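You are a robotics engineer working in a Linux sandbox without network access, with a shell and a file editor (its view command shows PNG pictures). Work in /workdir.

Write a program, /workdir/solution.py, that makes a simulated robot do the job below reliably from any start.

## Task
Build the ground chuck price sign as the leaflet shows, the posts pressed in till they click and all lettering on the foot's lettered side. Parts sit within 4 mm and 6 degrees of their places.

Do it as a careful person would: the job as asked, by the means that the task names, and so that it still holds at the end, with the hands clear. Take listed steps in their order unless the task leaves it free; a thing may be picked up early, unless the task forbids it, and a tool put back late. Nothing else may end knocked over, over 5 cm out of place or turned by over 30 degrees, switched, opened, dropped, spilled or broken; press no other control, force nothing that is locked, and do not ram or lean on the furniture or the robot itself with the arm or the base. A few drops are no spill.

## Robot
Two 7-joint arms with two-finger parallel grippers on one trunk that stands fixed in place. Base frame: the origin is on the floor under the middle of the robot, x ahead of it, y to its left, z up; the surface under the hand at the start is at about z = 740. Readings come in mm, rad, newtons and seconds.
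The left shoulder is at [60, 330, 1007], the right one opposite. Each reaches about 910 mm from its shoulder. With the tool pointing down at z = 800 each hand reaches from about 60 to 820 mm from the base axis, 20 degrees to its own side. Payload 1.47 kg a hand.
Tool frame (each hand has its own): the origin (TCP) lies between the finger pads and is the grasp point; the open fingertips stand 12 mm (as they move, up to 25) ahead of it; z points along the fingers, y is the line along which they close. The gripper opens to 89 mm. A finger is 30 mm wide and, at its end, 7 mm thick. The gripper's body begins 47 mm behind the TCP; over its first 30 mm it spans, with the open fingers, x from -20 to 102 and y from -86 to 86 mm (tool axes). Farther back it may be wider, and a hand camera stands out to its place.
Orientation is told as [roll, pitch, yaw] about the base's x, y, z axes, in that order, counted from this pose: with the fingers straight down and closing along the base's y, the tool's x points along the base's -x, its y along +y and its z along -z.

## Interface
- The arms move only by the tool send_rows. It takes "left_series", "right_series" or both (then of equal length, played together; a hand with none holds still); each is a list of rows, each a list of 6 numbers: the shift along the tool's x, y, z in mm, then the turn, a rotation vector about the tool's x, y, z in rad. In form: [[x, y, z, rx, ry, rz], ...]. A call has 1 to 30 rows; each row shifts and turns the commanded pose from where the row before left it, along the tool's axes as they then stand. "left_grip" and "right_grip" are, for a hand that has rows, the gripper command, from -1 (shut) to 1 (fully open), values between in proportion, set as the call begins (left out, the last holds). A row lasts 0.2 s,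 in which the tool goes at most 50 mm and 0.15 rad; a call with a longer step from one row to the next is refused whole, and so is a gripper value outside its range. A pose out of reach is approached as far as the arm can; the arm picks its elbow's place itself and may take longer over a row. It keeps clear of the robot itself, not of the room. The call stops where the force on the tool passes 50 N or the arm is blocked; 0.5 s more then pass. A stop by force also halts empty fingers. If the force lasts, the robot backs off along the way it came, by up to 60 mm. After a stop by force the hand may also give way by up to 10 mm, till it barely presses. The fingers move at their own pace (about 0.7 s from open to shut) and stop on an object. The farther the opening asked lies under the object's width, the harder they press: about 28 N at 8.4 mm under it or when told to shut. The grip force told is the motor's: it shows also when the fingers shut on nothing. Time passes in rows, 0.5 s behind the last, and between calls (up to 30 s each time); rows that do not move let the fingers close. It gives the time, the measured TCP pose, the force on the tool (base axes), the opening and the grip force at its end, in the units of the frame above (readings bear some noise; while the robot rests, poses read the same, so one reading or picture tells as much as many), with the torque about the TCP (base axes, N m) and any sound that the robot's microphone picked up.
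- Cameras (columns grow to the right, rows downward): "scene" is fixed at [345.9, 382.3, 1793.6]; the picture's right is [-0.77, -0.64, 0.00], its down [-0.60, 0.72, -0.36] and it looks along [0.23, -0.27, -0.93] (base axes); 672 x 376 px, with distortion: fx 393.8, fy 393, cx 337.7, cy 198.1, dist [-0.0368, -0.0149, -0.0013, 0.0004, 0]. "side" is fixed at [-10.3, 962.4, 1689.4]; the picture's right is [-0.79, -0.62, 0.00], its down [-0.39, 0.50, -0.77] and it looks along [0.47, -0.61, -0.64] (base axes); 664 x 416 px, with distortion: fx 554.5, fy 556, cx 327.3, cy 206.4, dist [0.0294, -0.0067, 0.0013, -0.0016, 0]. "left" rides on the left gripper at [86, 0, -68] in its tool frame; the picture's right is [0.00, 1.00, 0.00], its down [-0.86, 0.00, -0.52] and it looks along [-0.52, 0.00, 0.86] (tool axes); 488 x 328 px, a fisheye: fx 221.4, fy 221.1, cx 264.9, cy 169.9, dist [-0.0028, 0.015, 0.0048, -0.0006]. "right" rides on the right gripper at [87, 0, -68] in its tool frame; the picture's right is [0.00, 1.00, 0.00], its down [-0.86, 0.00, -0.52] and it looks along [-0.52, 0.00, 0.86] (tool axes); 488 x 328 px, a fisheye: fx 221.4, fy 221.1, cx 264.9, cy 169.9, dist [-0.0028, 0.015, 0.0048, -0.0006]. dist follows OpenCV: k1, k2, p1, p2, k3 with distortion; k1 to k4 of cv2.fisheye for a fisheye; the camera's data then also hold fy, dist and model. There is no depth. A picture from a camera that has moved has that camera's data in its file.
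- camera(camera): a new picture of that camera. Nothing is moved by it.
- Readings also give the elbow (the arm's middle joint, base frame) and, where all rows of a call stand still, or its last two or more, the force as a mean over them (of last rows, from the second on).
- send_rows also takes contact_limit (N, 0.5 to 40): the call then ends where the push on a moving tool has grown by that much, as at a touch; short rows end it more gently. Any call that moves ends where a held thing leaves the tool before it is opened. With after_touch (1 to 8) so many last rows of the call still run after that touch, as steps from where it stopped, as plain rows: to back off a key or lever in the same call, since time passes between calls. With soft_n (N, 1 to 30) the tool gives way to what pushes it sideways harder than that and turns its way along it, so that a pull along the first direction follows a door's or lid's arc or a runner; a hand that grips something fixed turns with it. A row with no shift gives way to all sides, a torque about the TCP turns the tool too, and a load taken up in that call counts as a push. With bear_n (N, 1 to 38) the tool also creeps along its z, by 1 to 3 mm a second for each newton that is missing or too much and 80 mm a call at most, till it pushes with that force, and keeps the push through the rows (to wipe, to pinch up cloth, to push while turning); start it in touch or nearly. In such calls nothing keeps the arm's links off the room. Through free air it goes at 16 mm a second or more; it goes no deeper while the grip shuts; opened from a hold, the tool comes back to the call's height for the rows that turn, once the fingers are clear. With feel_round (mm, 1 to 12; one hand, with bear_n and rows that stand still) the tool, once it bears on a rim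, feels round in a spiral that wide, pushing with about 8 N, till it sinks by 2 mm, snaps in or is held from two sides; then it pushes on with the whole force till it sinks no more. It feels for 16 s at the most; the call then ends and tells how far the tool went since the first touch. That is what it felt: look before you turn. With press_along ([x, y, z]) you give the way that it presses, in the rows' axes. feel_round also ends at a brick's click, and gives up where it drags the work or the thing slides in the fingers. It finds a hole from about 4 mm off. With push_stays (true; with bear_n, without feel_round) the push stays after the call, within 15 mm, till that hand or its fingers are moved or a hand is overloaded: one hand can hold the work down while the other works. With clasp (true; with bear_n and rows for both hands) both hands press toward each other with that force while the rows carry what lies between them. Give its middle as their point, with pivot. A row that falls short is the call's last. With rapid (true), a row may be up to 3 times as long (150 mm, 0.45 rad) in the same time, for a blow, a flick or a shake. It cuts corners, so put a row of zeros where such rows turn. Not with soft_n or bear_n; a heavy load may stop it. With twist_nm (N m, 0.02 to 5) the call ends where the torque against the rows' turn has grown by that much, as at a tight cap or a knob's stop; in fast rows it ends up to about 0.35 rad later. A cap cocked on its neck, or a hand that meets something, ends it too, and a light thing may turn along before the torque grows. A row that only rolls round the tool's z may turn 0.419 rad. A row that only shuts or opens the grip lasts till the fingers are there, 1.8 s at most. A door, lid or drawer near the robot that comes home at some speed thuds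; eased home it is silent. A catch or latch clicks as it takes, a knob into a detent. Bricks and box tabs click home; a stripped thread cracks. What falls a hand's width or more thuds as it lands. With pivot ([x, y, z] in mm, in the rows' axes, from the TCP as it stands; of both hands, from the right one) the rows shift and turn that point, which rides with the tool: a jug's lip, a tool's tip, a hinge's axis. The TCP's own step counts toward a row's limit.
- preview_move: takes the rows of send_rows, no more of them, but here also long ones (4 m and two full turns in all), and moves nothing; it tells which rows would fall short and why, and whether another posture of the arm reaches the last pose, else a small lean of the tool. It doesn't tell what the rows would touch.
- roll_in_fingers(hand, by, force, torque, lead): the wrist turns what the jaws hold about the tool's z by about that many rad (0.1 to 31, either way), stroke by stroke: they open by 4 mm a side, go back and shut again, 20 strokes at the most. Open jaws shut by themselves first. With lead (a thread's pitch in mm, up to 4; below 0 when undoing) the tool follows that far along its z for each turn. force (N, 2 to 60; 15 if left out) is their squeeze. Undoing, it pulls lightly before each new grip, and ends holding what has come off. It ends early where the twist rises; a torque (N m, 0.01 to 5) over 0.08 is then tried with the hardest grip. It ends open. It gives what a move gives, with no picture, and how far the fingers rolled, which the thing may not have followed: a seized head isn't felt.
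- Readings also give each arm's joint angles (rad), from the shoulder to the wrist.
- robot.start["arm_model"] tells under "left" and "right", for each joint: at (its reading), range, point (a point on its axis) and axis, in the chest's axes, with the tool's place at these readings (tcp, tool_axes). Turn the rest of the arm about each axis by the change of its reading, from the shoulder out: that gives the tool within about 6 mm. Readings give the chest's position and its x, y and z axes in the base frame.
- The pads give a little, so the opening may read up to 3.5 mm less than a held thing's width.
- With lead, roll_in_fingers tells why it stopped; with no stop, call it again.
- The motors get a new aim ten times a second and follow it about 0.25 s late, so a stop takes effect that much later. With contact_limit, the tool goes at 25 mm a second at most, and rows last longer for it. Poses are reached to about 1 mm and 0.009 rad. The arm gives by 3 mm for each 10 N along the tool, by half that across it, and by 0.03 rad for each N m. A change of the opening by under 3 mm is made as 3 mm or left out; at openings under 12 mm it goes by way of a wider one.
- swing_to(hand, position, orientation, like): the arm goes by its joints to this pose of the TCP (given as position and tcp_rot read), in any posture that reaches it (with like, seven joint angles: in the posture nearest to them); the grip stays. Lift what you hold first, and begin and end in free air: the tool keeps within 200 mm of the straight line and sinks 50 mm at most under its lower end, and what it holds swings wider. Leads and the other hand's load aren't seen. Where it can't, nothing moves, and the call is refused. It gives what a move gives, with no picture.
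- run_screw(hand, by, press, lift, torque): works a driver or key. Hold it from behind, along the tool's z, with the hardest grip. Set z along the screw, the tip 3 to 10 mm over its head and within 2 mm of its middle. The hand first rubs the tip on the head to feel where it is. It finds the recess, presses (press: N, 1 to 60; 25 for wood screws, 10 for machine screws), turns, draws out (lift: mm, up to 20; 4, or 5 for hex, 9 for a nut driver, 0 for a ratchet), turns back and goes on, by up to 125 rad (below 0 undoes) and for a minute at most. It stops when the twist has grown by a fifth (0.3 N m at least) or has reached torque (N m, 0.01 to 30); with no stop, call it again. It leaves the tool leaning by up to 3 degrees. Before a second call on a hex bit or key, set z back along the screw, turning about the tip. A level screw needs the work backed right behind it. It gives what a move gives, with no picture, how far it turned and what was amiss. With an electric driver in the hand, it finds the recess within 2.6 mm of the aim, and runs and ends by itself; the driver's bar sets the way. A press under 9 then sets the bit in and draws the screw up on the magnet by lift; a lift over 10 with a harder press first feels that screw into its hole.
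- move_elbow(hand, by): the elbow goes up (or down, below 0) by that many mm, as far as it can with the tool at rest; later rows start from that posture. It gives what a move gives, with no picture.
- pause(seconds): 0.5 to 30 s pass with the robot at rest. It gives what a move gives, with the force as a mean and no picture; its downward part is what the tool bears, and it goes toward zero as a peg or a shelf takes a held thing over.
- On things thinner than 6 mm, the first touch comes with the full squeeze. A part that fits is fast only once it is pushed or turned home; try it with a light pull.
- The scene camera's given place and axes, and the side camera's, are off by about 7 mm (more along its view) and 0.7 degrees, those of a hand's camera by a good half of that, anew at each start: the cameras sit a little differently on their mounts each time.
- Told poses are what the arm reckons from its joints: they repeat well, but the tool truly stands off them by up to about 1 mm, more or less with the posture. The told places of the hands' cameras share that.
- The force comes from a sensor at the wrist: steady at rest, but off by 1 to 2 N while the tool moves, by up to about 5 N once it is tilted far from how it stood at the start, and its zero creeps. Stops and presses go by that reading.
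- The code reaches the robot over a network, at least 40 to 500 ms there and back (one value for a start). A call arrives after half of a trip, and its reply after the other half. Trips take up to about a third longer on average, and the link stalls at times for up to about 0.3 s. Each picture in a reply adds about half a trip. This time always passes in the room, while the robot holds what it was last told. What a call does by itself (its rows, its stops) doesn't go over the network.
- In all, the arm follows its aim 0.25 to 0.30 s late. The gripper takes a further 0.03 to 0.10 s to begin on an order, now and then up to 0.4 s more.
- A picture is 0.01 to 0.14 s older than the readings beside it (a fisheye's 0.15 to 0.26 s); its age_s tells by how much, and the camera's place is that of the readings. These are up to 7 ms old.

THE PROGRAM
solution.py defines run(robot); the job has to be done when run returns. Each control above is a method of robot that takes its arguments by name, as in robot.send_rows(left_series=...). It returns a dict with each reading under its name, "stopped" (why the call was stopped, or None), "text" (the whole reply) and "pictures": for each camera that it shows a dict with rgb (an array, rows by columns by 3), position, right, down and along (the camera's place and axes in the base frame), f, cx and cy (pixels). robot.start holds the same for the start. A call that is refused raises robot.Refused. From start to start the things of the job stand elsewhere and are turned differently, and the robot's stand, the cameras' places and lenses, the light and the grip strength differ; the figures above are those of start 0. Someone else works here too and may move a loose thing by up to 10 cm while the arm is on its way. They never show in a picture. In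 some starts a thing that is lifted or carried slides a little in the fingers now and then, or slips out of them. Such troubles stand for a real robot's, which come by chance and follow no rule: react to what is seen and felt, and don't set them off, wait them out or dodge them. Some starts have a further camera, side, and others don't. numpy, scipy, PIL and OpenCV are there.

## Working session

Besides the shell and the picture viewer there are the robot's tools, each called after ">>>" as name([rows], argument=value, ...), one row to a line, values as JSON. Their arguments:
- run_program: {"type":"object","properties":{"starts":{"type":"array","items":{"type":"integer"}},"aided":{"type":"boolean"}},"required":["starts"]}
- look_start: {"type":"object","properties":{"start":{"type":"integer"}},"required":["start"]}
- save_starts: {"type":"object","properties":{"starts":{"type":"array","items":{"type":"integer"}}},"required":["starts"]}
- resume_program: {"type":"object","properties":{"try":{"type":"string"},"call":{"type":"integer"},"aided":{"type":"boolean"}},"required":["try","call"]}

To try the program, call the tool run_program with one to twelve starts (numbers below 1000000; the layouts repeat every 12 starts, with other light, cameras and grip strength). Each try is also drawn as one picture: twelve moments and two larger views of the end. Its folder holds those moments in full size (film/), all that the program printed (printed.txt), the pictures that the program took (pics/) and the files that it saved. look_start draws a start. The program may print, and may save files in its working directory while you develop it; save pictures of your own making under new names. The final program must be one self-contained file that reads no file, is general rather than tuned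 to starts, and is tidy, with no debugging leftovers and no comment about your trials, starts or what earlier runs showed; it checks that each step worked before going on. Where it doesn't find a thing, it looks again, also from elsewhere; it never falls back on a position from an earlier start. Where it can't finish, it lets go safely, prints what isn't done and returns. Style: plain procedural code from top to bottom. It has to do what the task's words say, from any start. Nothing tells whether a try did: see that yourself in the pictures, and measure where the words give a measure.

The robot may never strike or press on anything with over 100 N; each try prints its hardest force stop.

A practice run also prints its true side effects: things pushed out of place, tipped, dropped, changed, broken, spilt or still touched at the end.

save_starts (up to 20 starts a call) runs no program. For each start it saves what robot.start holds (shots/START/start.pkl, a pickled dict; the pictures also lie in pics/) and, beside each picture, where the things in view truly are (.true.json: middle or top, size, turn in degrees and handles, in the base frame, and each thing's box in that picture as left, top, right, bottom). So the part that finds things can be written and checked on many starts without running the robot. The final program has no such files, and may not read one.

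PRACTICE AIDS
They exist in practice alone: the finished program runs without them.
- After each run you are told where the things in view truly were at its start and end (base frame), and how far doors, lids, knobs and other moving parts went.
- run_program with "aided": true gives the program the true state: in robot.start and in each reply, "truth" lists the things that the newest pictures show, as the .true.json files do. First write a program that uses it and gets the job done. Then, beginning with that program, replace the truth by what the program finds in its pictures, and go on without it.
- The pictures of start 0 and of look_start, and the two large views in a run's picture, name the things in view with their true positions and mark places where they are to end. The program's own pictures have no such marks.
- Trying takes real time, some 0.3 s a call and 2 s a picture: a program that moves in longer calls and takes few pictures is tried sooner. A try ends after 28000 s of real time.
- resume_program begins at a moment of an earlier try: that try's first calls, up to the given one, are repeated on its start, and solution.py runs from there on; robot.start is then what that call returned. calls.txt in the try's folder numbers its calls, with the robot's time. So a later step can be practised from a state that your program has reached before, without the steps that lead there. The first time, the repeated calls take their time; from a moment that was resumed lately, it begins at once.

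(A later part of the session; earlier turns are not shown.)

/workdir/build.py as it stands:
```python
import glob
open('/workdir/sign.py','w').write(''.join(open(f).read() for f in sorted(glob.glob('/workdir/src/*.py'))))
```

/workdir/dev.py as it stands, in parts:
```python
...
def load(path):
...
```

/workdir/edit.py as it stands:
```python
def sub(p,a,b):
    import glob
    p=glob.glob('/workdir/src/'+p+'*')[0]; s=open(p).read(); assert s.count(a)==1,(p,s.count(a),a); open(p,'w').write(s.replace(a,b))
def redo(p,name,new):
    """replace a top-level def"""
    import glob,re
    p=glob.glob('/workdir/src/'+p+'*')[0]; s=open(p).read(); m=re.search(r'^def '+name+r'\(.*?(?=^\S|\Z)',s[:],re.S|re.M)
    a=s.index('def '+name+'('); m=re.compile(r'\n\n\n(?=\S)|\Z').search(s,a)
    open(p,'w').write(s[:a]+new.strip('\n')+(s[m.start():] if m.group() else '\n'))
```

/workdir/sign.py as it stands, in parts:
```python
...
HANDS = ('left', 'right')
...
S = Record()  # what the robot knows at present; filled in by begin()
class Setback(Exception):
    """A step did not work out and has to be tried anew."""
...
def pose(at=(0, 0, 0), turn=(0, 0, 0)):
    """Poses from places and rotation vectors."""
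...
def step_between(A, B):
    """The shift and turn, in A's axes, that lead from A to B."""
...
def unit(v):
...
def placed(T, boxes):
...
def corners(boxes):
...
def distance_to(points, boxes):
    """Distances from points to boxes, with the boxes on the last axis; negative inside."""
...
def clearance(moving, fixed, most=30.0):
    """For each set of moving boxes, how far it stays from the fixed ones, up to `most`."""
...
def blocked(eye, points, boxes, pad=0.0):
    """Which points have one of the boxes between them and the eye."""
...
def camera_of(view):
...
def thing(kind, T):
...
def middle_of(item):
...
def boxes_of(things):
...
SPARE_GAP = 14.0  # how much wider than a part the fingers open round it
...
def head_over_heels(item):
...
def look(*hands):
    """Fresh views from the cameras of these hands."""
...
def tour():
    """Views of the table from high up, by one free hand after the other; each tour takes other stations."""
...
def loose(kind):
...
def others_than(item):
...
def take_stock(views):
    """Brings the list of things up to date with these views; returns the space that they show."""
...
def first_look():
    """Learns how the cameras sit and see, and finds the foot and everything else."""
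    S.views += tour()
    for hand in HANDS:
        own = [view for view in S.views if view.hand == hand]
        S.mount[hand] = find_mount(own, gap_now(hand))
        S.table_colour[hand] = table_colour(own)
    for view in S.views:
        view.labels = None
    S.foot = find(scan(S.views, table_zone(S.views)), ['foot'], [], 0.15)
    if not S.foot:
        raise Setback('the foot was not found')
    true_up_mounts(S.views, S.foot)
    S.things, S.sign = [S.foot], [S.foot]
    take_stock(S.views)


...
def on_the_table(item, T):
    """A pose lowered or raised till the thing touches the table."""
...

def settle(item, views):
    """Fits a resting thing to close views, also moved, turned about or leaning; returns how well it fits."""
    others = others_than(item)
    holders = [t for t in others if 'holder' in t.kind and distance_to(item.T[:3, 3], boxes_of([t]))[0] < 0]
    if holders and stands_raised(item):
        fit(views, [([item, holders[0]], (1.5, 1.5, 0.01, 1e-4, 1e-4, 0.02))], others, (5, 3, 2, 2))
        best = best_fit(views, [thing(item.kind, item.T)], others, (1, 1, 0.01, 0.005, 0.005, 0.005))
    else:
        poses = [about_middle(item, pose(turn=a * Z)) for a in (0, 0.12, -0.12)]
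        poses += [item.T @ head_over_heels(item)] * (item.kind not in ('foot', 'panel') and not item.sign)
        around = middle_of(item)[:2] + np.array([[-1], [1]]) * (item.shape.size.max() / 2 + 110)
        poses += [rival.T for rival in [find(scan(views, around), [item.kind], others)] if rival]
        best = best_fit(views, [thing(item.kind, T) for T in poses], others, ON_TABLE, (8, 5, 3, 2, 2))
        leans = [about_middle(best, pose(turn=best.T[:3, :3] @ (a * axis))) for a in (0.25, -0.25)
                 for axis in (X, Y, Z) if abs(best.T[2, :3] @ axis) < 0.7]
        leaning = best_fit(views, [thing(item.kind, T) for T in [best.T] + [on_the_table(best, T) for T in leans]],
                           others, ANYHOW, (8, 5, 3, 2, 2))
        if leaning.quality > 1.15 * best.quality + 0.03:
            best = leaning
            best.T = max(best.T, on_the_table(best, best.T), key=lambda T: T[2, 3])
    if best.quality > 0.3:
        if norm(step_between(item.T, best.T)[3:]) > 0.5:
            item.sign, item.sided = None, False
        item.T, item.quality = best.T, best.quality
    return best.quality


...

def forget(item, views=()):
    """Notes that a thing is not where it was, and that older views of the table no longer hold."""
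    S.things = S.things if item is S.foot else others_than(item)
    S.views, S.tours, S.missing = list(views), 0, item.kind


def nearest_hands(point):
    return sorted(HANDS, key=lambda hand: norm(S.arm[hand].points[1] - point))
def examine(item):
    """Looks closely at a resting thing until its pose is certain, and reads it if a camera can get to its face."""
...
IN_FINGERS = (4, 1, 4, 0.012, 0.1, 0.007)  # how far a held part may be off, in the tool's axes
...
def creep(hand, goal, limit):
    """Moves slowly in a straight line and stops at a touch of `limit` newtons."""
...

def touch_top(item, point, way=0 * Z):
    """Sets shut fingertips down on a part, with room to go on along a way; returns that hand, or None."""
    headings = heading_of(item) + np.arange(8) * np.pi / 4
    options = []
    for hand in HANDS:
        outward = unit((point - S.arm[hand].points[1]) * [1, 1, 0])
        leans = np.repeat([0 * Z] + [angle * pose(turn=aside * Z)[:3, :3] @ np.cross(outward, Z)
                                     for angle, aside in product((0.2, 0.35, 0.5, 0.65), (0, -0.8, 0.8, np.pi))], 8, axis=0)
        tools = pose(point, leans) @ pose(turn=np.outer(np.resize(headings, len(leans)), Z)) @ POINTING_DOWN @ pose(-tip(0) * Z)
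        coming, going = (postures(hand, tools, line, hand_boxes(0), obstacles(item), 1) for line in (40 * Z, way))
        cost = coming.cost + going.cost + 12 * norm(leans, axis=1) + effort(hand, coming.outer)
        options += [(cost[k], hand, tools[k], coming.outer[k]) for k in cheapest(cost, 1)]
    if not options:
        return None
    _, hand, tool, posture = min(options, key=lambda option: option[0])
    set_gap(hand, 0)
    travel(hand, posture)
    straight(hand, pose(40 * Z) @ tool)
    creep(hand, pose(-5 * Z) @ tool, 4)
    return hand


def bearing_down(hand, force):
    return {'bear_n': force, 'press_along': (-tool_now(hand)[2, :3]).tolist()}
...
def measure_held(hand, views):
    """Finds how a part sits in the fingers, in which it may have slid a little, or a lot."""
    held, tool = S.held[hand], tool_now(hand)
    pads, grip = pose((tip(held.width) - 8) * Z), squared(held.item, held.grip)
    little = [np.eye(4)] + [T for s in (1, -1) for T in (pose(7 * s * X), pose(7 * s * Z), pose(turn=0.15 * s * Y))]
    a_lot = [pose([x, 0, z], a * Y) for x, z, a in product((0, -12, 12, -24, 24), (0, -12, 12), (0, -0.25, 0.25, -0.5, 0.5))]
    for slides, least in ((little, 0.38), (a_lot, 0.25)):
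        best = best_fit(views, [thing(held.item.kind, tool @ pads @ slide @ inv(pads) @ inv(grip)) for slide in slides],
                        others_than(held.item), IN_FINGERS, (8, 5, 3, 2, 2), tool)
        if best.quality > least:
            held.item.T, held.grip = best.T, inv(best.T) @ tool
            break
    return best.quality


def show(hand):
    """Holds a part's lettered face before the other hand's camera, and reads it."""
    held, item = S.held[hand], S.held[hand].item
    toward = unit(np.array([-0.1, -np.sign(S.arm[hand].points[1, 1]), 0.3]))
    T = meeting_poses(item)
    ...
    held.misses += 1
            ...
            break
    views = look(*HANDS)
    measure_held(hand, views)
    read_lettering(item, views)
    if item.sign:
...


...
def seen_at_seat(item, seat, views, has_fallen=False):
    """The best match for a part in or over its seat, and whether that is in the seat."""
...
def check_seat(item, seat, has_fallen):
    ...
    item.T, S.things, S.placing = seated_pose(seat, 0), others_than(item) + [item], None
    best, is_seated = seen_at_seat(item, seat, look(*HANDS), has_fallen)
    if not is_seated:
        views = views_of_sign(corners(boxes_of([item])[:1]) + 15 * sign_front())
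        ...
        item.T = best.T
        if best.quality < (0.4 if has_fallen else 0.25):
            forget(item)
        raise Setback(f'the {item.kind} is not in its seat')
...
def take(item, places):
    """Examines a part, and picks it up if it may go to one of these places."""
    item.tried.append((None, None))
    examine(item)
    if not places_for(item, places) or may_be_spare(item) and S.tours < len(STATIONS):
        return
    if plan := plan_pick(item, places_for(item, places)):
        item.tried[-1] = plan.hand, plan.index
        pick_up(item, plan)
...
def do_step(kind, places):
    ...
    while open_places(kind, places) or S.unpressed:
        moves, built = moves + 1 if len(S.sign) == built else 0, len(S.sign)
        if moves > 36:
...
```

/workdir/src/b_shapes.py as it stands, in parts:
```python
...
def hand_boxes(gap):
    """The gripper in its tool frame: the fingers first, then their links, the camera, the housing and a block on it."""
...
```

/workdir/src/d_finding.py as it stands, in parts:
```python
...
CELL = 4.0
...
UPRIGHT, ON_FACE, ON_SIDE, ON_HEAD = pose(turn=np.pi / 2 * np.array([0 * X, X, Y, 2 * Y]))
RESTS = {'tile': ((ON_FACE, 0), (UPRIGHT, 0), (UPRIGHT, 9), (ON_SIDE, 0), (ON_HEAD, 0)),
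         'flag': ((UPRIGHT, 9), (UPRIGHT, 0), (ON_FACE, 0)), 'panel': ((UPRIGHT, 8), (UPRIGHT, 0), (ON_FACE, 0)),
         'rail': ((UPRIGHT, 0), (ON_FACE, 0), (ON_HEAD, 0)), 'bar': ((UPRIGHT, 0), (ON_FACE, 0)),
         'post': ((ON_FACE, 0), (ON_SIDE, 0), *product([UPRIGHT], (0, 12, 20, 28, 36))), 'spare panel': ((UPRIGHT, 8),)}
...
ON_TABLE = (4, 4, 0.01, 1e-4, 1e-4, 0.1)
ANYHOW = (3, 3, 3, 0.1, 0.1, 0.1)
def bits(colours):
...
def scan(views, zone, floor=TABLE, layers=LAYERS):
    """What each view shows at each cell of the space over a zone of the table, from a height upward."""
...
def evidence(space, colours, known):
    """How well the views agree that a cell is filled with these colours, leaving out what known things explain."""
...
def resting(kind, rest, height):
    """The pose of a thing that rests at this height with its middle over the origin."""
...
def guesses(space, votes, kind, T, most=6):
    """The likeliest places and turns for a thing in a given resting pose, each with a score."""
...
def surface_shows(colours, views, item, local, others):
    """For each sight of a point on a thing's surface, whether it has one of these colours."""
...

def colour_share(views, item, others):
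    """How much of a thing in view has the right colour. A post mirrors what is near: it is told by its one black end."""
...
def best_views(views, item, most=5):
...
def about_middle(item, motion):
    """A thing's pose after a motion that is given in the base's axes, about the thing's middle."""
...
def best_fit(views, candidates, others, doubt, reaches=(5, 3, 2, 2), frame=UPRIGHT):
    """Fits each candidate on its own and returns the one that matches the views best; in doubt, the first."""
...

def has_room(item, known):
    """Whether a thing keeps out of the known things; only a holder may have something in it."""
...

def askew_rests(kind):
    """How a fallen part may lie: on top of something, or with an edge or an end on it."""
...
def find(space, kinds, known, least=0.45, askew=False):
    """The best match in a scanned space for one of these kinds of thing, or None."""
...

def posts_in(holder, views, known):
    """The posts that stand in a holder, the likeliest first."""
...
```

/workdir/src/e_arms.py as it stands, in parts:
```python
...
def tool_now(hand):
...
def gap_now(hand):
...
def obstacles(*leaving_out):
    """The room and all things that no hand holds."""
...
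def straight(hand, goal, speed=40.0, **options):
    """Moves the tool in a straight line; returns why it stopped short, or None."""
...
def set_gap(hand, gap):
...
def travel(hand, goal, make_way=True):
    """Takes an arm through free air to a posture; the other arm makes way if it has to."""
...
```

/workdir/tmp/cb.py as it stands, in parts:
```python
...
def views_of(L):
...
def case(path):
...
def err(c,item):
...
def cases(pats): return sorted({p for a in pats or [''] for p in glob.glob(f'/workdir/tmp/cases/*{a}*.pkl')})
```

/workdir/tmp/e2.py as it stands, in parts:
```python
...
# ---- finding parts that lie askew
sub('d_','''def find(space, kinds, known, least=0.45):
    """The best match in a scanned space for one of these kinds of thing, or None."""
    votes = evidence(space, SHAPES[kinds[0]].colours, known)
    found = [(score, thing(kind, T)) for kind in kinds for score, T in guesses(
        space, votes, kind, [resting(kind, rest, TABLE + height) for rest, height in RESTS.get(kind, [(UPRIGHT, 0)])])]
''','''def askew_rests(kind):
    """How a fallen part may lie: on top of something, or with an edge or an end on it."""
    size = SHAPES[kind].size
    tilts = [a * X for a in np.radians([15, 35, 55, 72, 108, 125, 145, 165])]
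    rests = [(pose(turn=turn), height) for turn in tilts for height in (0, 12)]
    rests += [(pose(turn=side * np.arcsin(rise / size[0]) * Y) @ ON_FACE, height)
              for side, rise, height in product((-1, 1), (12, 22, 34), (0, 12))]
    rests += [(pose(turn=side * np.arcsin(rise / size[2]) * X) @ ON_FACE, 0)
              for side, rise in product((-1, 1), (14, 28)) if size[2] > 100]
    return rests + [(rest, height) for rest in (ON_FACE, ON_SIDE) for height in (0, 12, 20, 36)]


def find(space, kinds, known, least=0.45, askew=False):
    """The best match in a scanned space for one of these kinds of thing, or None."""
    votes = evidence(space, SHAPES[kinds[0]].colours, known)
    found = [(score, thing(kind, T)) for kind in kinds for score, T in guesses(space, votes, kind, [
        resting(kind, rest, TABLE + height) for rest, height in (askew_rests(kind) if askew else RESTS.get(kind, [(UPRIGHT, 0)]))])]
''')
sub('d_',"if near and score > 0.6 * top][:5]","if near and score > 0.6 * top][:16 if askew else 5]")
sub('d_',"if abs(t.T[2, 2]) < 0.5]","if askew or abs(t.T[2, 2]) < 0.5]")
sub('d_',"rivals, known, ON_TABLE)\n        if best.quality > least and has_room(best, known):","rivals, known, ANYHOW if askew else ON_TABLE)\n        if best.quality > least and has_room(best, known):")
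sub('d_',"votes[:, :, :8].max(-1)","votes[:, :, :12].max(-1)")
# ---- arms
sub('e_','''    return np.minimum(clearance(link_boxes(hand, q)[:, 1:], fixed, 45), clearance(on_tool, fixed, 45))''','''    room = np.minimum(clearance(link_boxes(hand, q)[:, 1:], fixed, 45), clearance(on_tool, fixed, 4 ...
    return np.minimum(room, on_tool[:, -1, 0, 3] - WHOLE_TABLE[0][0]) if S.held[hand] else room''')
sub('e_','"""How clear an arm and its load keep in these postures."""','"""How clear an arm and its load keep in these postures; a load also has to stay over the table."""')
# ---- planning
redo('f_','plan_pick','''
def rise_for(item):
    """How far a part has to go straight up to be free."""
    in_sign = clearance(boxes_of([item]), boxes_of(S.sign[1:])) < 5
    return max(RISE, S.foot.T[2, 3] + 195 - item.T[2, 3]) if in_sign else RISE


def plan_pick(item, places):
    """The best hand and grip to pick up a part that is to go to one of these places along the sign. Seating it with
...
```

View /workdir/tmp/a.png

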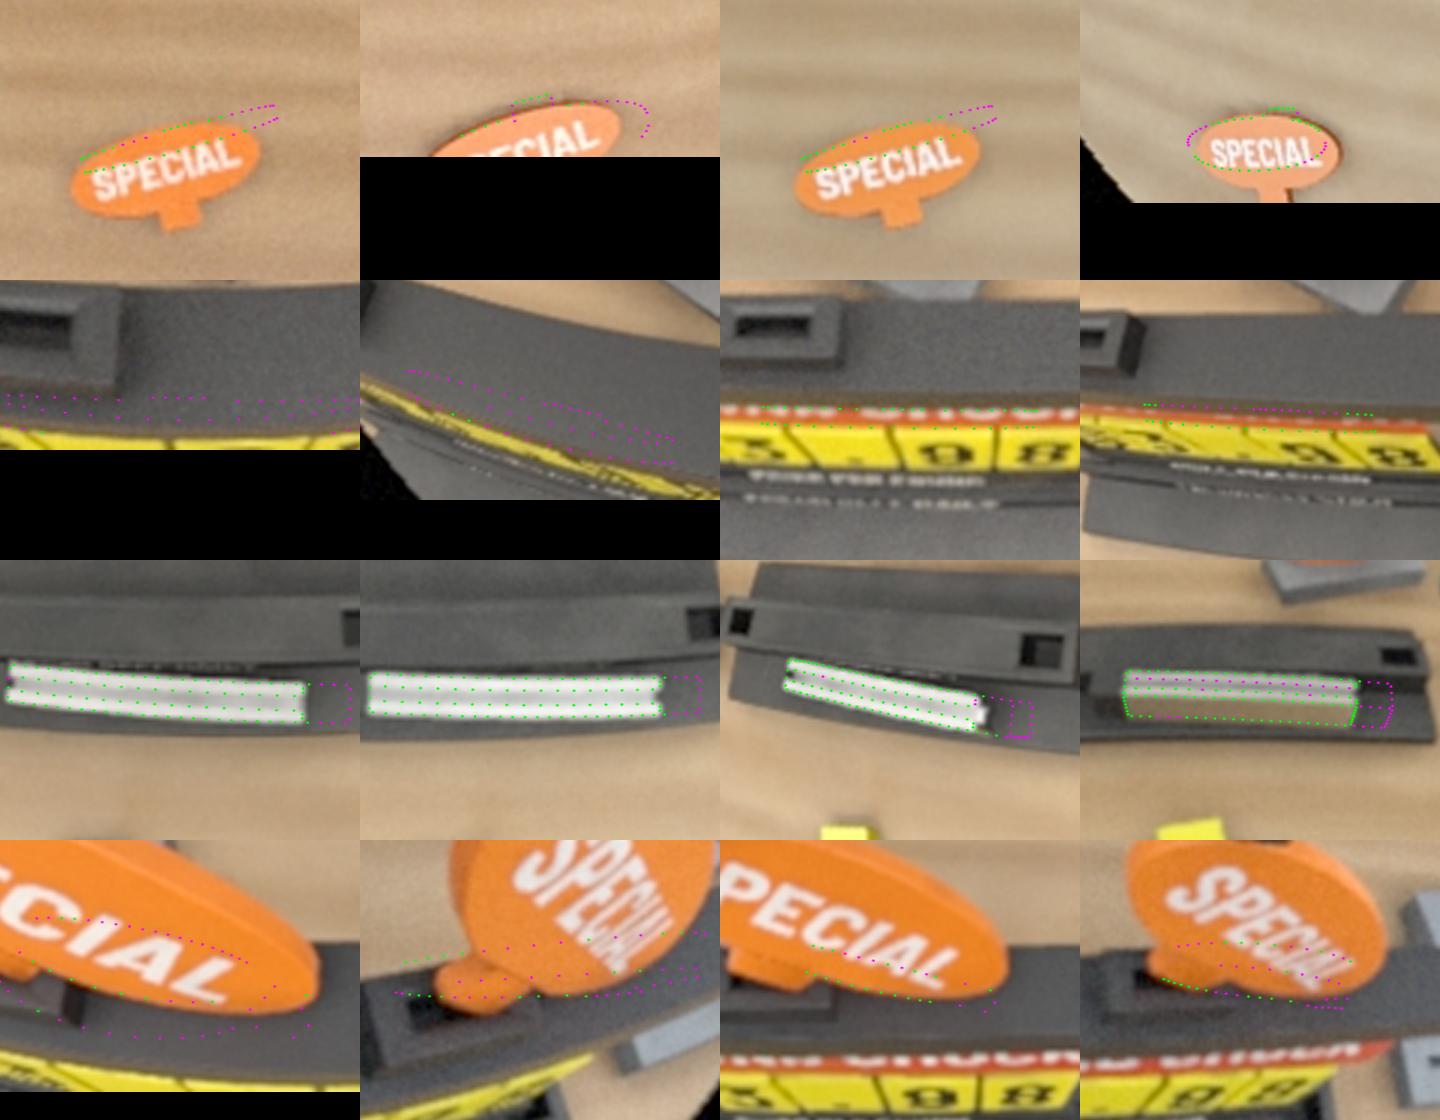

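```bash
cd /workdir && cat > tmp/e21.py <<'E'
import sys; sys.path.insert(0,'/workdir')
from edit import *
redo('d_','colour_share','''def skin_of(item):
    """Points all over the surface of a thing's body."""
    body = item.shape.boxes[0]
    local = np.array([p for p in product((-1, -0.7, -0.25, 0.25, 0.7, 1), repeat=3) if np.sum(np.abs(p) == 1) == 1])
    return put(body[:4], local * body[4, :3] + 0.3 * np.trunc(local))


def colour_share(views, item, others):
    """How much of a thing in view has the right colour. A post mirrors what is near: it is told by its one black end."""
    if item.kind == 'post':
        ring = [(side * x, end * y) for x, y in ((6, 9.3), (12.3, 6.5)) for side, end in product((-1, 1), repeat=2)]
        plug, head = (surface_shows(['black'], views, item, [(x, y, z + up) for x, y in ring for up in (4, 11, 18)], others)
                      for z in (0, 139))
        return np.r_[plug, [1] * 3].mean() * np.r_[~head, [1] * 3].mean()
    right = surface_shows(item.shape.colours, views, item, skin_of(item), others)
    return right.sum() / (len(right) + 1)
''')
redo('d_','has_room','''def has_room(item, known, overlap=2.5):
    """Whether a thing keeps out of the known things; only a holder may have something in it."""
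    solid = [k for k in known if ('holder' in k.kind) == ('holder' in item.kind) or 'foot' in (k.kind, item.kind)]
    return clearance(boxes_of([item]), boxes_of(solid)) > -overlap
''')
s=open('/workdir/src/d_finding.py').read()
a=s.index('def askew_rests'); b=s.index('def posts_in')
s=s[:a]+'''def find(space, kinds, known, least=0.45):
    """The best match in a scanned space for one of these kinds of thing in a resting pose, or None."""
    votes = evidence(space, SHAPES[kinds[0]].colours, known)
    found = [(score, item, (kind, n)) for kind in kinds for n, (rest, height) in enumerate(RESTS.get(kind, [(UPRIGHT, 0)]))
             for score, item in guesses(space, votes, kind, resting(kind, rest, TABLE + height))]
    found.sort(key=lambda guess: -guess[0])
    while found:
        top, leader, _ = found[0]
        here = [norm(middle_of(item) - middle_of(leader)) < 45 for _, item, _ in found]
        best_per_rest = {}
        for (score, item, rest), near in zip(found, here):
            if near and score > 0.6 * top:
                best_per_rest.setdefault(rest, item)
        rivals = list(best_per_rest.values())
        rivals += [thing(t.kind, about_middle(t, FACING_AWAY)) for t in rivals if abs(t.T[2, 2]) < 0.99]
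        found = [guess for guess, near in zip(found, here) if not near]
        best = best_fit(best_views(space.views, leader), rivals, known, ON_TABLE)
        if best.quality > least and has_room(best, known):
            return best
    return None


def unexplained(space, colours):
    """A scanned space without the colours that are as on the first tour, or that may come from a part of the sign."""
    labels = space.labels.copy()
    alike = boxes_of([part for part in S.sign[1:] if set(part.shape.colours) & set(colours)])
    for view, own in zip(space.views, labels):
        own[own & bits(['as before']) > 0] &= bits(['table', 'any'])
        eye, k = camera_of(view)[:3, 3], np.nonzero(own & bits(colours))
        own[k] *= ~blocked(eye, eye + 900 * unit(space.cells[k] - eye), alike, 3.0)
    return Record(**{**vars(space), 'labels': labels})


def jogs(shape, steps):
    """Small motions of a thing about its middle, from steps of six numbers that each move its outline by that many mm."""
    across = np.maximum(np.roll(shape.size, 1), np.roll(shape.size, 2))
    return pose(shape.middle + steps[..., :3], 2 * steps[..., 3:] / across) @ pose(-shape.middle)


def free_guesses(space, votes, shape, cells):
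    """Poses of any tilt in which a shape best fills a cluster of cells, found by jogging random ones; and their score."""
    rng = np.random.default_rng(0)
    points = shape.middle + rng.uniform(-1, 1, (6000, 3)) * (shape.size / 2 + 9)
    depth = distance_to(points, shape.boxes).min(1)
    inside, outside = points[depth < 0][:90], points[(depth > 5) & (depth < 9)][:90]

    def scores(T):
        filled, around = (ndimage.map_coordinates(votes, np.moveaxis(put(T, p) - space.cells[0, 0, 0], -1, 0) / CELL,
                                                  order=1, cval=-0.1).mean(-1) for p in (inside, outside))
        return filled - 0.6 * around

    T = pose(rng.choice(cells, 3000), Rotation.random(3000, random_state=0).as_rotvec()) @ pose(-shape.middle)
    for count, size in zip(np.geomspace(400, 24, 14).astype(int), np.geomspace(14, 1.5, 14)):
        tries = T[np.argsort(-scores(T))[:count]] @ jogs(shape, rng.normal(0, size, (12, count, 6)) * np.arange(12)[:, None, None] / 8)
        T = tries[scores(tries).argmax(0), np.arange(count)]
    return T, scores(T).max()


def find_fallen(space, kind, known):
    """Matches for a part in any pose, leaning on something or on top of it, where the scene has changed; with scores."""
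    shape = SHAPES[kind]
    votes = evidence(unexplained(space, shape.colours), shape.colours, known)
    clusters = ndimage.label(votes > 0.45)[0]
    flips = pose(shape.middle, np.pi * np.resize([0 * X, X, Y, Z], (24, 3))) @ pose(-shape.middle)
    retries = jogs(shape, np.random.default_rng(0).normal(0, 3, (24, 6)) * (np.arange(24) > 3)[:, None]) @ flips
    for cluster in np.argsort(-np.bincount(clusters.ravel()))[1:6]:
        poses, score = free_guesses(space, votes, shape, space.cells[clusters == cluster])
        if score > 0.35:
            views = best_views(space.views, thing(kind, poses[0]))
            for _ in range(2):
                best = best_fit(views, [thing(kind, T) for T in poses], known, ANYHOW, (6, 4, 3, 2, 2))
                poses = best.T @ retries
            to_support = min(clearance(boxes_of([best]), boxes_of(known)), corners(boxes_of([best]))[:, 2].min() - TABLE)
            if best.quality > 0.4 and best.seen > 45 and abs(to_support) < 7:
                yield best.quality + score, best


'''+s[b:]
open('/workdir/src/d_finding.py','w').write(s)
redo('g_','search','''def merit(item):
    """How well a match may stand for a part that was lost: less where nothing has changed since the first tour."""
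    as_before = surface_shows(['as before'], best_views(S.views, item), item, skin_of(item), others_than(item))
    return item.quality * (1 - 0.6 * as_before.sum() / (len(as_before) + 1))


def search(kind):
    """Looks over the table anew. Unless that plainly shows a further part of the given kind, it also looks for one
    that lies askew, on the table or on the sign; such a match is passed over the next time."""
    S.views, known = S.views[-20:] + tour(), loose(kind)
    space, S.missing = take_stock(S.views), None
    found = [t for t in loose(kind) if all(t is not k for k in known)]
    to_beat = max(map(merit, found), default=0)
    if kind in RESTS and to_beat < 0.6:
        others = [t for t in S.things if all(t is not f for f in found)]
        round_sign = scan(S.views, S.foot.T[:2, 3] + np.array([[-200], [200]]), layers=62)
        matches = [match for where in (space, round_sign) for match in find_fallen(where, kind, others + S.guessed)]
        _, item = max(matches, key=lambda match: match[0], default=(0, None))
        if item and merit(item) > 1.15 * to_beat:
            S.things, S.guessed = others + [item], S.guessed + [thing(kind, item.T)]
        else:
            S.guessed = []
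''')
sub('g_',"""    S.views += tour()
    for hand in HANDS:
        own""","""    S.views += tour()
    S.first_views = S.first_views or list(S.views)
    for hand in HANDS:
        own""")
E
python tmp/e21.py; sed -n '/^def set_gap/,/^def travel/p' src/e_arms.py | head -120; sed -n '/^def travel/,$p' src/e_arms.py
```

```text
def set_gap(hand, gap):
    act('send_rows', **{hand + '_series': [[0.0] * 6], hand + '_grip': float(np.clip(2 * gap / OPEN - 1, -1, 1))})


def arm_room(hand, q, fixed):
    """How clear an arm and its load keep in these postures; a load also has to stay over the table."""
    on_tool = placed(forward(hand, q)[0], load_boxes(hand))
    room = np.minimum(clearance(link_boxes(hand, q)[:, 1:], fixed, 45), clearance(on_tool, fixed, 45))
    return np.minimum(room, on_tool[:, -1, 0, 3] - NEAREST_LOAD) if S.held[hand] else room


def is_free(hand, a, b, fixed):
    """Whether the swing from posture a to b keeps clear; it may be close to things at its two ends."""
    q = np.linspace(a, b, 2 + int(abs(b - a).max() / 0.06))
    room, gone = arm_room(hand, q, fixed), abs(q - a).max(1)
    needed = np.minimum(room[0] + 25 * gone, max(room[-1], 3) + 25 * gone[::-1]) - 3
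    return (room >= np.minimum(needed, 30)).all()


def postures_near(hand, q):
    """Postures with the tool drawn up, back, or toward the shoulder from where it is in posture q."""
    tool = forward(hand, q[None])[0][0]
    inward = unit((S.arm[hand].points[1] - tool[:3, 3]) * [1, 1, 0])
    ways = [Z, Z + 0.6 * inward, inward, -tool[:3, 2], inward - tool[:3, 2], np.sign(S.arm[hand].points[1, 1]) * Y]
    tools = pose(np.concatenate([length * unit(np.array(ways)) for length in (70, 150, 240)])) @ tool
    near, reached = inverse(hand, tools, np.tile(q, (len(tools), 1)))
    return near[reached]


def find_path(hand, goal, fixed):
    """Postures that lead from the present one to the goal, clear of everything, or None."""
    start, arm = posture_now(hand), S.arm[hand]
    if is_free(hand, start, goal, fixed):
        return [start, goal]
    if arm_room(hand, goal[None], fixed)[0] < 0:
        return None
    high = np.where([1, 0, 0, 0, 0, 0, 1], [start, goal], [0, -0.6, 0, 1.5, 0, 1.5, 0])
    between = np.linspace(start, goal, 50) + np.random.default_rng(0).normal(0, 0.4, (50, 7))
    vias = np.concatenate([postures_near(hand, start), postures_near(hand, goal), high, [S.parked[hand]], between.clip(arm.low, arm.high)])
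    nodes = np.concatenate([[start, goal], vias[arm_room(hand, vias, fixed) > 22]])
    lengths = norm((nodes[:, None] - nodes) * [1, 1, 1, 1, 0.5, 0.5, 0.3], axis=-1) ** 1.3 + 0.3
    lengths[0, 1], cleared = np.inf, set()
    for _ in range(120):
        before, route = csgraph.dijkstra(lengths, indices=0, return_predecessors=True)[1], [1]
        while route[0] > 0:
            route.insert(0, before[route[0]])
        if route[0] < 0:
            break
        for a, b in sorted(set(zip(route, route[1:])) - cleared):
            if not is_free(hand, nodes[a], nodes[b], fixed):
                lengths[a, b] = lengths[b, a] = np.inf
                break
            cleared.add((a, b))
        else:
            return list(nodes[route])
    return None


def swing(hand, a, b):
    """Swings from posture a to posture b, in stretches short enough for the arm to keep to the line between them."""
    tools = forward(hand, np.linspace(a, b, 7))[0]
    places = tools[:, :3, 3]
    bulge = norm(places - np.linspace(places[0], places[-1], 7), axis=1).max()
    if bulge > 90 or places[:, 2].min() < places[[0, -1], 2].min() - 25 or abs(b - a).max() > 1.9:
        return follow(hand, [a, (a + b) / 2, b])
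    angles = Rotation.from_matrix((tools[-1] @ POINTING_DOWN)[:3, :3]).as_euler('xyz')
    try:
        stopped = act('swing_to', hand=hand, position=places[-1].tolist(), orientation=angles.tolist(), like=b.tolist())
    except S.robot.Refused:
        stopped = next(filter(None, (straight(hand, tool) for tool in tools[2::2])), None)
    if stopped:
        raise Setback(f'the {hand} arm could not swing: {stopped}')


def follow(hand, path):
    for a, b in zip(path, path[1:]):
        swing(hand, a, b)


def surroundings(hand):
    return np.concatenate([obstacles(), arm_boxes(OTHER[hand])])


def travel(hand, goal, make_way=True):
def travel(hand, goal, make_way=True):
    """Takes an arm through free air to a posture; the other arm makes way if it has to."""
    other = OTHER[hand]
    path = find_path(hand, goal, surroundings(hand))
    if path is None and make_way and not is_parked(other):
        follow(other, find_path(other, S.parked[other], surroundings(other)) or [])
        path = find_path(hand, goal, surroundings(hand))
    if path is None:
        raise Setback(f'the {hand} arm has no free way')
    follow(hand, path)


def is_parked(hand):
    return abs(posture_now(hand) - S.parked[hand])[:6].max() < 0.15


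def park(hand):
    if not is_parked(hand):
        travel(hand, np.r_[S.parked[hand][:6], posture_now(hand)[6].clip(-2.8, 2.8)])
```

```bash
cd /workdir && cat > tmp/e22.py <<'E'
import sys; sys.path.insert(0,'/workdir')
from edit import *
sub('g_',"""        poses += [item.T @ head_over_heels(item)] * (item.kind not in ('foot', 'panel') and not item.sign)
""","""        poses += [item.T @ turn for turn in end_for_end(item)]
""")
sub('g_',"""        poses += [rival.T for rival in [find(scan(views, around), [item.kind], others)] if rival]
        best = best_fit(views, [thing(item.kind, T) for T in poses], others, ON_TABLE, (8, 5, 3, 2, 2))
""","""        poses += [rival.T for rival in [find(scan(views, around), [item.kind], others)] if rival]
        best = best_fit(views, [thing(item.kind, T) for T in poses], others, ON_TABLE, (8, 5, 3, 2, 2))
""")
sub('g_',"""        leaning = best_fit(views, [thing(item.kind, T) for T in [best.T] + [on_the_table(best, T) for T in leans]],
                           others, ANYHOW, (8, 5, 3, 2, 2))
""","""        leaning = best_fit(views, [thing(item.kind, T) for T in [best.T, item.T] + [on_the_table(best, T) for T in leans]],
                           others, ANYHOW, (8, 5, 3, 2, 2))
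""")
sub('g_',"""    if best.quality > 0.3:
        if norm(step_between(item.T, best.T)[3:]) > 0.5:""","""    best.quality *= item is S.foot or has_room(best, S.sign, 7)
    if best.quality > 0.3:
        if norm(step_between(item.T, best.T)[3:]) > 0.5:""")
sub('g_',"""def settle(item, views):""",'''def end_for_end(item):
    """Half turns after which a part looks much the same; a post's black plug may not show against what is behind it."""
    if item.kind == 'post':
        return [pose(plug * Z) @ head_over_heels(item) for plug in (0, 22)]
    return [head_over_heels(item)] * (item.kind not in ('foot', 'panel') and not item.sign)


def settle(item, views):''')
redo('g_','forget','''def forget(item, views=()):
    """Notes that a thing is not where it was, and that older views of the table no longer hold."""
    if item is not S.foot:
        S.things, S.sign = others_than(item), [part for part in S.sign if part is not item]
    S.views, S.tours, S.missing = list(views), 0, item.kind
    S.unpressed = None if item is S.unpressed else S.unpressed
''')
sub('h_',"""    _, hand, tool, posture = min(options, key=lambda option: option[0])
    set_gap(hand, 0)
    travel(hand, posture)
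    straight(hand, pose(40 * Z) @ tool)
    creep(hand, pose(-5 * Z) @ tool, 4)
    return hand
""","""    _, hand, tool, posture = min(options, key=lambda option: option[0])
    shut_empty(hand)
    travel(hand, posture)
    straight(hand, pose(40 * Z) @ tool)
    if not creep(hand, pose(-9 * Z) @ tool, 4):
        forget(item)
        raise Setback(f'the fingers felt no {item.kind}')
    return hand
""")
sub('h_',"""def touch_top(item""",'''def shut_empty(hand):
    """Shuts the fingers, after raising them over anything that may stand between them."""
    for _ in range(4):
        if clearance(placed(tool_now(hand), hand_boxes(0)[:2]), obstacles()) < 10:
            creep(hand, pose(45 * Z) @ tool_now(hand), 12)
    set_gap(hand, 0)
    if gap_now(hand) > 3:
        set_gap(hand, gap_now(hand) + SPARE_GAP)
        raise Setback(f'something is between the fingers of the {hand} hand')


def touch_top(item''')
sub('h_',"""    for slides, least in ((little, 0.38), (a_lot, 0.25)):
        best = best_fit(views, [thing(held.item.kind, tool @ pads @ slide @ inv(pads) @ inv(grip)) for slide in slides],
                        others_than(held.item), IN_FINGERS, (8, 5, 3, 2, 2), tool)
""","""    for slides, least in ((little, 0.38), (a_lot, 0.25)):
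        poses = [tool @ pads @ slide @ inv(pads) @ inv(grip) for slide in slides]
        poses += [poses[0] @ turn for turn in end_for_end(held.item) if held.item.kind == 'post']
        best = best_fit(views, [thing(held.item.kind, T) for T in poses], others_than(held.item), IN_FINGERS, (8, 5, 3, 2, 2), tool)
""")
sub('i_',"""    item.tried.append((None, None))
    examine(item)
""","""    item.tried.append((None, None))
    if len(item.tried) > 7:
        forget(item)
        raise Setback(f'the {item.kind} may not lie as it seems to')
    examine(item)
""")
E
python tmp/e22.py && python build.py && python tmp/lint.py; sed -n 100,114p src/b_shapes.py; sed -n '/^def act/,/^def set_gap/p' src/e_arms.py; sed -n '/^def obstacles/,/^def /p' src/e_arms.py; cat hooks.py | head -50
```

```text
unused []
S unset set() lines 2178 longest 139

def tip(gap):
    """How far the fingertips stand ahead of the TCP at this opening."""
    return np.sqrt(55 ** 2 - (gap / 2 - 9) ** 2) - 30


def hand_boxes(gap):
    """The gripper in its tool frame: the fingers first, then their links, the camera, the housing and a block on it."""
    g, t = gap / 2, tip(gap)
    fingers = [box(width, (side * (g + inner), side * (g + outer)), (t - back, t - front))
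               for width, inner, outer, back, front in ((31, 0, 7.5, 40, 0), (31, 0, 12, 40, 14), (38, 1, 25, 58, 29))
               for side in (-1, 1)]
    links = [box(38, (side * 2, side * (g + 42)), (-77, t - 47)) for side in (-1, 1)]
    body = [box((20, 103), 56, (-100, -47)), box(78, 112, (-155, -76)), box((-56, -30), 32, (-116, -80))]
    return np.array(fingers + links + body)
def act(control, **arguments):
    """Works one of the robot's controls, takes in its readings, and notices when a held part has gone."""
    S.now = getattr(S.robot, control)(**arguments)
    S.clicks += sum('heard' in line and ('snap' in line or 'click' in line) for line in S.now['text'].split('\n'))
    for hand, held in S.held.items():
        if held:
            held.item.T = tool_now(hand) @ inv(held.grip)
            if gap_now(hand) < max(1.3, held.width - 6) or hand + '_series' in arguments and 'left the tool' in (S.now['stopped'] or ''):
                S.held[hand] = None
                forget(held.item)
                raise Setback(f'the {held.item.kind} slipped out of the {hand} hand')
    return S.now['stopped']


def straight(hand, goal, speed=40.0, **options):
    """Moves the tool in a straight line; returns why it stopped short, or None."""
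    start = tool_now(hand)
    step = step_between(start, goal)
    count = int(max(1, np.ceil(norm(step[:3]) / speed), np.ceil(norm(step[3:]) / 0.12)))
    shares = np.linspace(0, 1, count + 1)[:, None]
    way = pose(shares * step[:3], shares * step[3:])
    rows = [step_between(a, b).tolist() for a, b in zip(way, way[1:])]
    for first in range(0, count, 30):
        stopped = act('send_rows', **{hand + '_series': rows[first:first + 30]}, **options)
        if stopped:
            return stopped
    return None


def shift(hand, by, speed=40.0, **options):
    return straight(hand, pose(by) @ tool_now(hand), speed, **options)


def set_gap(hand, gap):
def obstacles(*leaving_out):
    """The room and all things that no hand holds."""
    away = [*leaving_out] + [held.item for held in S.held.values() if held]
    return np.concatenate([ROOM, boxes_of([t for t in S.things if all(t is not a for a in away)]) if S.things else UNSEEN])


def postures(hand, tools, ways_out, on_tool, fixed, margin):
import numpy as np, sign, os, pickle
from sign import *
def nearest_truth(P,item):
    import dev
    T=[t for t in (P.last.get('truth') or []) if dev.kind_of(t['name'])==item.kind]
    return min(T,key=lambda t:norm(np.array(t['centre'])-middle_of(item)),default=None)
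def install(W,P):
    def diff(item):
        t=nearest_truth(P,item)
        if t: W.log('  truth',t['name'],'est-true',middle_of(item)-t['centre'],'yaw',t['yaw'],'tilt',t['tilt'],'est yaw %.1f tilt %.1f'%(np.degrees(np.arctan2(item.T[1,0],item.T[0,0])),np.degrees(np.arccos(np.clip(item.T[2,2],-1,1)))))
    def after(name,fn):
        f=getattr(sign,name)
        def g(*a,**k):
            r=f(*a,**k); fn(r,*a); return r
        setattr(sign,name,g)
    after('examine',lambda r,i:diff(i)); after('measure_held',lambda r,h,v:diff(S.held[h].item)); after('measure_sign',lambda r,v:diff(S.foot))
    after('seen_at_seat',lambda r,i,s,v,h=0:W.log('seat?',i.kind,r[1],'q%.2f'%r[0].quality,step_between(S.foot.T@s,r[0].T)*[1,1,1,57,57,57]))
    after('take_stock',lambda r,v:W.log('stock',' '.join(f'{t.kind}:{t.quality:.2f}' for t in S.things)))
    rl=sign.read_lettering
    def read_lettering(item,views):
        F=[best_face(views,item,T) for T in (item.T,item.T@FACING_AWAY)]
        rl(item,views)
        W.log('ink',item.kind,[f and '%.3f d%.2f s%.2f'%(np.nanstd(strokes(f)),f.detail,f.shown) for f in F],item.sign)
    sign.read_lettering=read_lettering
    if os.path.exists('/workdir/inject.py'):
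        import inject; inject.install(W,P)
```

```bash
cd /workdir && cat > tmp/e23.py <<'E'
import sys; sys.path.insert(0,'/workdir')
from edit import *
sub('i_',"moves, built = moves + 1 if len(S.sign) == built else 0, len(S.sign)","moves, built = (0, len(S.sign)) if len(S.sign) > built else (moves + 1, built)")
E
python tmp/e23.py; python build.py; cat > tmp/sb.py <<'E'
"""real search() on the benchmark cases"""
from cb import *
for p in cases(sys.argv[1:]):
    c,V=case(p); t0=time.time(); kind=c['kind']; S.views=[]; sign.tour=lambda:V
    before=list(S.things); search(kind)
    new=[t for t in S.things if all(t is not b for b in before)]
    print(p.split('/')[-1][4:-4].replace('start',''),kind,'G' if S.guessed else '-',*[err(c,t)+' m%.2f |'%merit(t) for t in new if t.kind==kind],[t.kind for t in new if t.kind!=kind] or '','t%.0f'%(time.time()-t0),flush=True)
E
(python tmp/sb.py 014_ 015_ 016_ 017_ > tmp/f1.txt 2>&1 &) ; timeout 570 python tmp/sb.py 019_ 020_ > tmp/f2.txt 2>&1; cat tmp/f1.txt tmp/f2.txt; cat tmp/mh2.py
```

```text
2_177 bar G d  2.2 q0.65 tilt  94/ 90 m0.65 |  t14
2_66 rail - d  3.5 q0.66 tilt 180/  0 m0.66 |  t7
28_101 post - d  1.5 q0.53 tilt   0/  0 m0.21 |  t10
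28_185 tile - d  0.7 q0.85 tilt  90/ 90 m0.85 |  t5
28_208 tile - d  0.5 q0.84 tilt  90/ 90 m0.84 |  t5
30_181 panel - d  0.1 q0.86 tilt   0/180 m0.86 |  t4
30_40 post - d  0.6 q0.59 tilt   0/  0 m0.24 |  t10
31_186 flag G d  1.0 q0.87 tilt 106/109 m0.87 |  t17
31_209 flag - d  1.5 q0.83 tilt  90/ 90 m0.82 |  t4
31_65 rail - d  1.1 q0.80 tilt   0/  0 m0.68 |  t7
32_158 bar - d 11.7 q0.57 tilt  90/ 90 m0.57 |  t17
32_206 flag - d  0.5 q0.85 tilt  90/ 90 m0.82 |  t5
33_46 post - d  2.1 q0.69 tilt  90/ 90 m0.69 |  t8
34_125 tile - d  0.6 q0.78 tilt  90/ 90 m0.78 | ['bar'] t6
34_49 post G d  1.4 q0.58 tilt  96/ 96 m0.56 |  t23
34_81 rail - d  0.5 q0.75 tilt   0/  0 m0.68 |  t7
35_146 panel - d  1.7 q0.80 tilt   0/  0 m0.36 |  t7
35_184 flag G d  1.2 q0.85 tilt  72/ 75 m0.85 |  t17
36_43 post -  t24
36_87 post G d  0.8 q0.74 tilt  97/ 96 m0.71 | ['flag'] t27
37_52 post - d  1.5 q0.63 tilt   0/  0 m0.52 |  t16
38_203 flag - d  0.6 q0.65 tilt   0/  0 m0.38 |  t8
38_42 post G d  1.5 q0.55 tilt  89/ 90 m0.53 | ['panel'] t22
38_81 rail - d  0.2 q0.70 tilt   0/  0 m0.32 |  t10
39_156 panel - d  1.2 q0.83 tilt  90/ 90 m0.83 |  t5
39_181 panel - d  0.9 q0.65 tilt  90/ 90 m0.65 |  t5
40_64 rail - d  1.9 q0.87 tilt  90/ 90 m0.87 |  t6
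41_116 tile - d  0.3 q0.67 tilt  90/ 90 m0.67 |  t4
41_36 tile - d  1.3 q0.83 tilt  90/ 90 m0.83 |  t5
41_82 tile - d  0.8 q0.86 tilt  90/ 90 m0.86 |  t6
42_143 panel - d 16.1 q0.77 tilt   0/ 28 m0.75 |  t4
43_152 flag G d  9.3 q0.77 tilt  34/  0 m0.53 |  t17
43_172 flag - d  0.5 q0.74 tilt  90/ 90 m0.74 |  t4
37_143 tile - d  0.8 q0.83 tilt  90/ 90 m0.79 |  t5
37_199 bar - d  0.3 q0.74 tilt   0/  0 m0.71 |  t5
37_43 post G d 21.9 q0.78 tilt  90/ 90 m0.74 |  t23
40_62 rail - d  1.4 q0.88 tilt   0/  0 m0.38 |  t10
41_117 tile - d  0.6 q0.80 tilt  90/ 90 m0.33 |  t16
41_136 tile G d  1.4 q0.89 tilt 106/106 m0.89 |  t17
41_239 bar - d  0.6 q0.73 tilt   0/  0 m0.73 |  t5
41_57 rail - d  0.7 q0.83 tilt 180/180 m0.83 |  t7
41_85 rail - d  1.0 q0.90 tilt 180/180 m0.81 |  t7
44_50 post G d  2.5 q0.73 tilt  84/ 84 m0.68 |  t28
45_66 rail G d  1.2 q0.84 tilt   2/  0 m0.67 |  t19
46_171 bar - d  0.7 q0.83 tilt   0/  0 m0.79 |  t6
47_69 tile - d 80.1 q0.80 tilt  90/ 90 m0.51 | d  0.9 q0.80 tilt  90/ 90 m0.80 |  t6
54_141 tile - d  1.1 q0.82 tilt  90/ 90 m0.75 |  t5
54_168 tile - d  1.3 q0.76 tilt  90/ 90 m0.65 |  t4
54_247 panel - d  0.7 q0.75 tilt   0/  0 m0.32 |  t6
54_277 bar - d  1.4 q0.79 tilt   0/  0 m0.74 |  t5
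54_81 tile - d  1.4 q0.83 tilt  90/ 90 m0.82 |  t5
55_43 post G d  1.3 q0.82 tilt 104/103 m0.72 |  t26
57_137 tile - d  0.5 q0.77 tilt  90/ 90 m0.31 |  t9
57_158 tile - d  0.4 q0.79 tilt  90/ 90 m0.79 | d  0.3 q0.77 tilt  90/ 90 m0.32 |  t6
57_181 tile - d  0.6 q0.78 tilt  90/ 90 m0.78 |  t5
57_206 tile G d  2.7 q0.88 tilt 112/111 m0.88 |  t14
57_270 tile G d  1.2 q0.83 tilt  91/ 90 m0.83 |  t18
57_360 flag -  t13
57_396 flag -  t9
57_51 post G d  3.4 q0.71 tilt  94/ 97 m0.63 |  t25
58_54 rail - d  1.3 q0.79 tilt   0/  0 m0.47 |  t10
58_77 rail G d  1.3 q0.60 tilt  17/ 18 m0.57 |  t19
59_138 tile G d  1.3 q0.84 tilt 101/101 m0.84 |  t18
59_194 tile G d  0.8 q0.82 tilt 101/101 m0.80 |  t18
59_46 post - d  0.4 q0.63 tilt  90/ 90 m0.62 |  t7
59_98 tile - d  0.8 q0.76 tilt  90/ 90 m0.76 |  t4
from dev import *
import glob, multiprocessing as mp
def one(d):
    V=load_run(d); out=[]
    for i in range(len(V)-1):
        a,b=V[i],V[i+1]
        if not(a.s['held'] and a.hand=='left' and b.hand=='right' and b.s['call']==a.s['call']+1): continue
        restore(a); hand=busy_hand(); item=S.held[hand].item; tool=tool_now(hand)
        T=[t for t in (b.s['truth'] or [])+(a.s['truth'] or []) if kind_of(t['name'])==item.kind]
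        if not T: continue
        q=measure_held(hand,[a,b]); tr=min(T,key=lambda t:norm(t['centre']-middle_of(item)))
        out.append((d.split('/')[-1],i,item.kind,q,norm(middle_of(item)-tr['centre'])))
    return out
if __name__=='__main__':
    R=sum(mp.Pool(2).map(one,sorted(glob.glob('/workdir/runs/01[57]_*'))),[])
    pickle.dump(R,open(f'/workdir/tmp/mh_{sys.argv[1]}.pkl','wb'))
    for k in GRIP_BLOCKS:
        e=np.array([r[3:] for r in R if r[2]==k]); print(k,len(e),'q pct',np.percentile(e[:,0],[0,10,50]),'err pct',np.percentile(e[:,1],[50,90,100]))
    print([(r[0][-2:],r[1],r[2],round(r[3],2),round(r[4],1)) for r in R if r[4]>3])
```

```bash
cd /workdir && cat > tmp/e24.py <<'E'
import sys; sys.path.insert(0,'/workdir')
from edit import *
redo('g_','search','''def search(kind):
    """Looks over the table anew. Unless that plainly shows a further part of the given kind, it also looks for one
    that lies askew, on the table or on the sign; such a match is passed over the next time."""
    S.views, known = S.views[-20:] + tour(), loose(kind)
    space, S.missing = take_stock(S.views), None
    found = [t for t in loose(kind) if all(t is not k for k in known)]
    if kind not in RESTS or any(merit(t) > 0.6 for t in found):
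        return
    others = [t for t in S.things if all(t is not f for f in found)]
    round_sign = scan(S.views, S.foot.T[:2, 3] + np.array([[-200], [200]]), layers=62)
    matches = [match for where in (space, round_sign) for match in find_fallen(where, kind, others + S.guessed)]
    _, item = max(matches, key=lambda match: match[0], default=(0, None))
    if item and all(merit(item) > 1.15 * merit(t) if has_room(item, [t]) else item.quality > 1.1 * t.quality for t in found):
        S.things, S.guessed = others + [item], S.guessed + [thing(kind, item.T)]
    else:
        S.guessed = []
''')
sub('h_',"""    best, is_seated = seen_at_seat(item, seat, look(*HANDS), has_fallen)
    if not is_seated:""","""    views = look(*HANDS)
    best, is_seated = seen_at_seat(item, seat, views, has_fallen)
    if not is_seated:""")
sub('h_',"""        if best.quality < (0.4 if has_fallen else 0.25):
            forget(item)""","""        if best.quality < (0.4 if has_fallen else 0.25):
            forget(item, views)""")
E
python tmp/e24.py; python build.py; cat > tmp/sb2.py <<'E'
"""real search() with the two close views before the tour"""
from cb import *
for p in cases(sys.argv[1:]):
    c,V=case(p); t0=time.time(); kind=c['kind']; sign.tour=lambda:V
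    run,n=p.split('/')[-1][:-4].rsplit('_',1); sh=pickle.load(open(f'/workdir/runs/{run}/views.pkl','rb')); S.views=views_of(sh[int(n)-17:int(n)-15]); del sh
    before=list(S.things); search(kind)
    new=[t for t in S.things if all(t is not b for b in before)]
    print(p.split('/')[-1][4:-4].replace('start',''),kind,'G' if S.guessed else '-',*[err(c,t)+' m%.2f |'%merit(t) for t in new if t.kind==kind],[t.kind for t in new if t.kind!=kind] or '','t%.0f'%(time.time()-t0),flush=True)
E
(python tmp/sb2.py 57_360 58_77 55_43 57_51 57_270 57_206 59_138 59_194 59_46 > tmp/f1.txt 2>&1 &) ; timeout 570 python tmp/sb2.py 43_152 2_177 32_158 34_49 35_184 36_43 36_87 37_43 44_50 54_141 > tmp/f2.txt 2>&1; cat tmp/f1.txt tmp/f2.txt
```

```text
55_43 post G d  1.4 q0.78 tilt 104/103 m0.68 |  t28
57_206 tile G d  1.8 q0.87 tilt 111/111 m0.87 |  t11
57_270 tile G d  1.0 q0.86 tilt  90/ 90 m0.86 |  t19
57_360 flag -  t13
57_51 post -  t30
58_77 rail G d  1.3 q0.67 tilt  18/ 18 m0.65 |  t20
59_138 tile G d  1.2 q0.81 tilt 101/101 m0.81 |  t19
59_194 tile G d  0.5 q0.81 tilt 101/101 m0.81 |  t16
59_46 post - d  1.0 q0.74 tilt  90/ 90 m0.73 |  t8
2_177 bar G d  2.2 q0.63 tilt  94/ 90 m0.63 |  t17
32_158 bar - d 11.8 q0.59 tilt  90/ 90 m0.59 |  t15
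34_49 post G d  1.2 q0.58 tilt  96/ 96 m0.57 |  t30
35_184 flag -  t9
36_43 post - d  1.5 q0.67 tilt   0/  0 m0.60 | ['flag'] t25
36_87 post G d  0.8 q0.74 tilt  97/ 96 m0.71 | ['flag'] t24
43_152 flag G d 14.3 q0.63 tilt  37/  0 m0.49 |  t17
37_43 post G d 23.5 q0.52 tilt  81/ 90 m0.50 |  t24
44_50 post G d  2.4 q0.73 tilt  84/ 84 m0.68 |  t30
54_141 tile - d  1.1 q0.82 tilt  90/ 90 m0.75 |  t4
```

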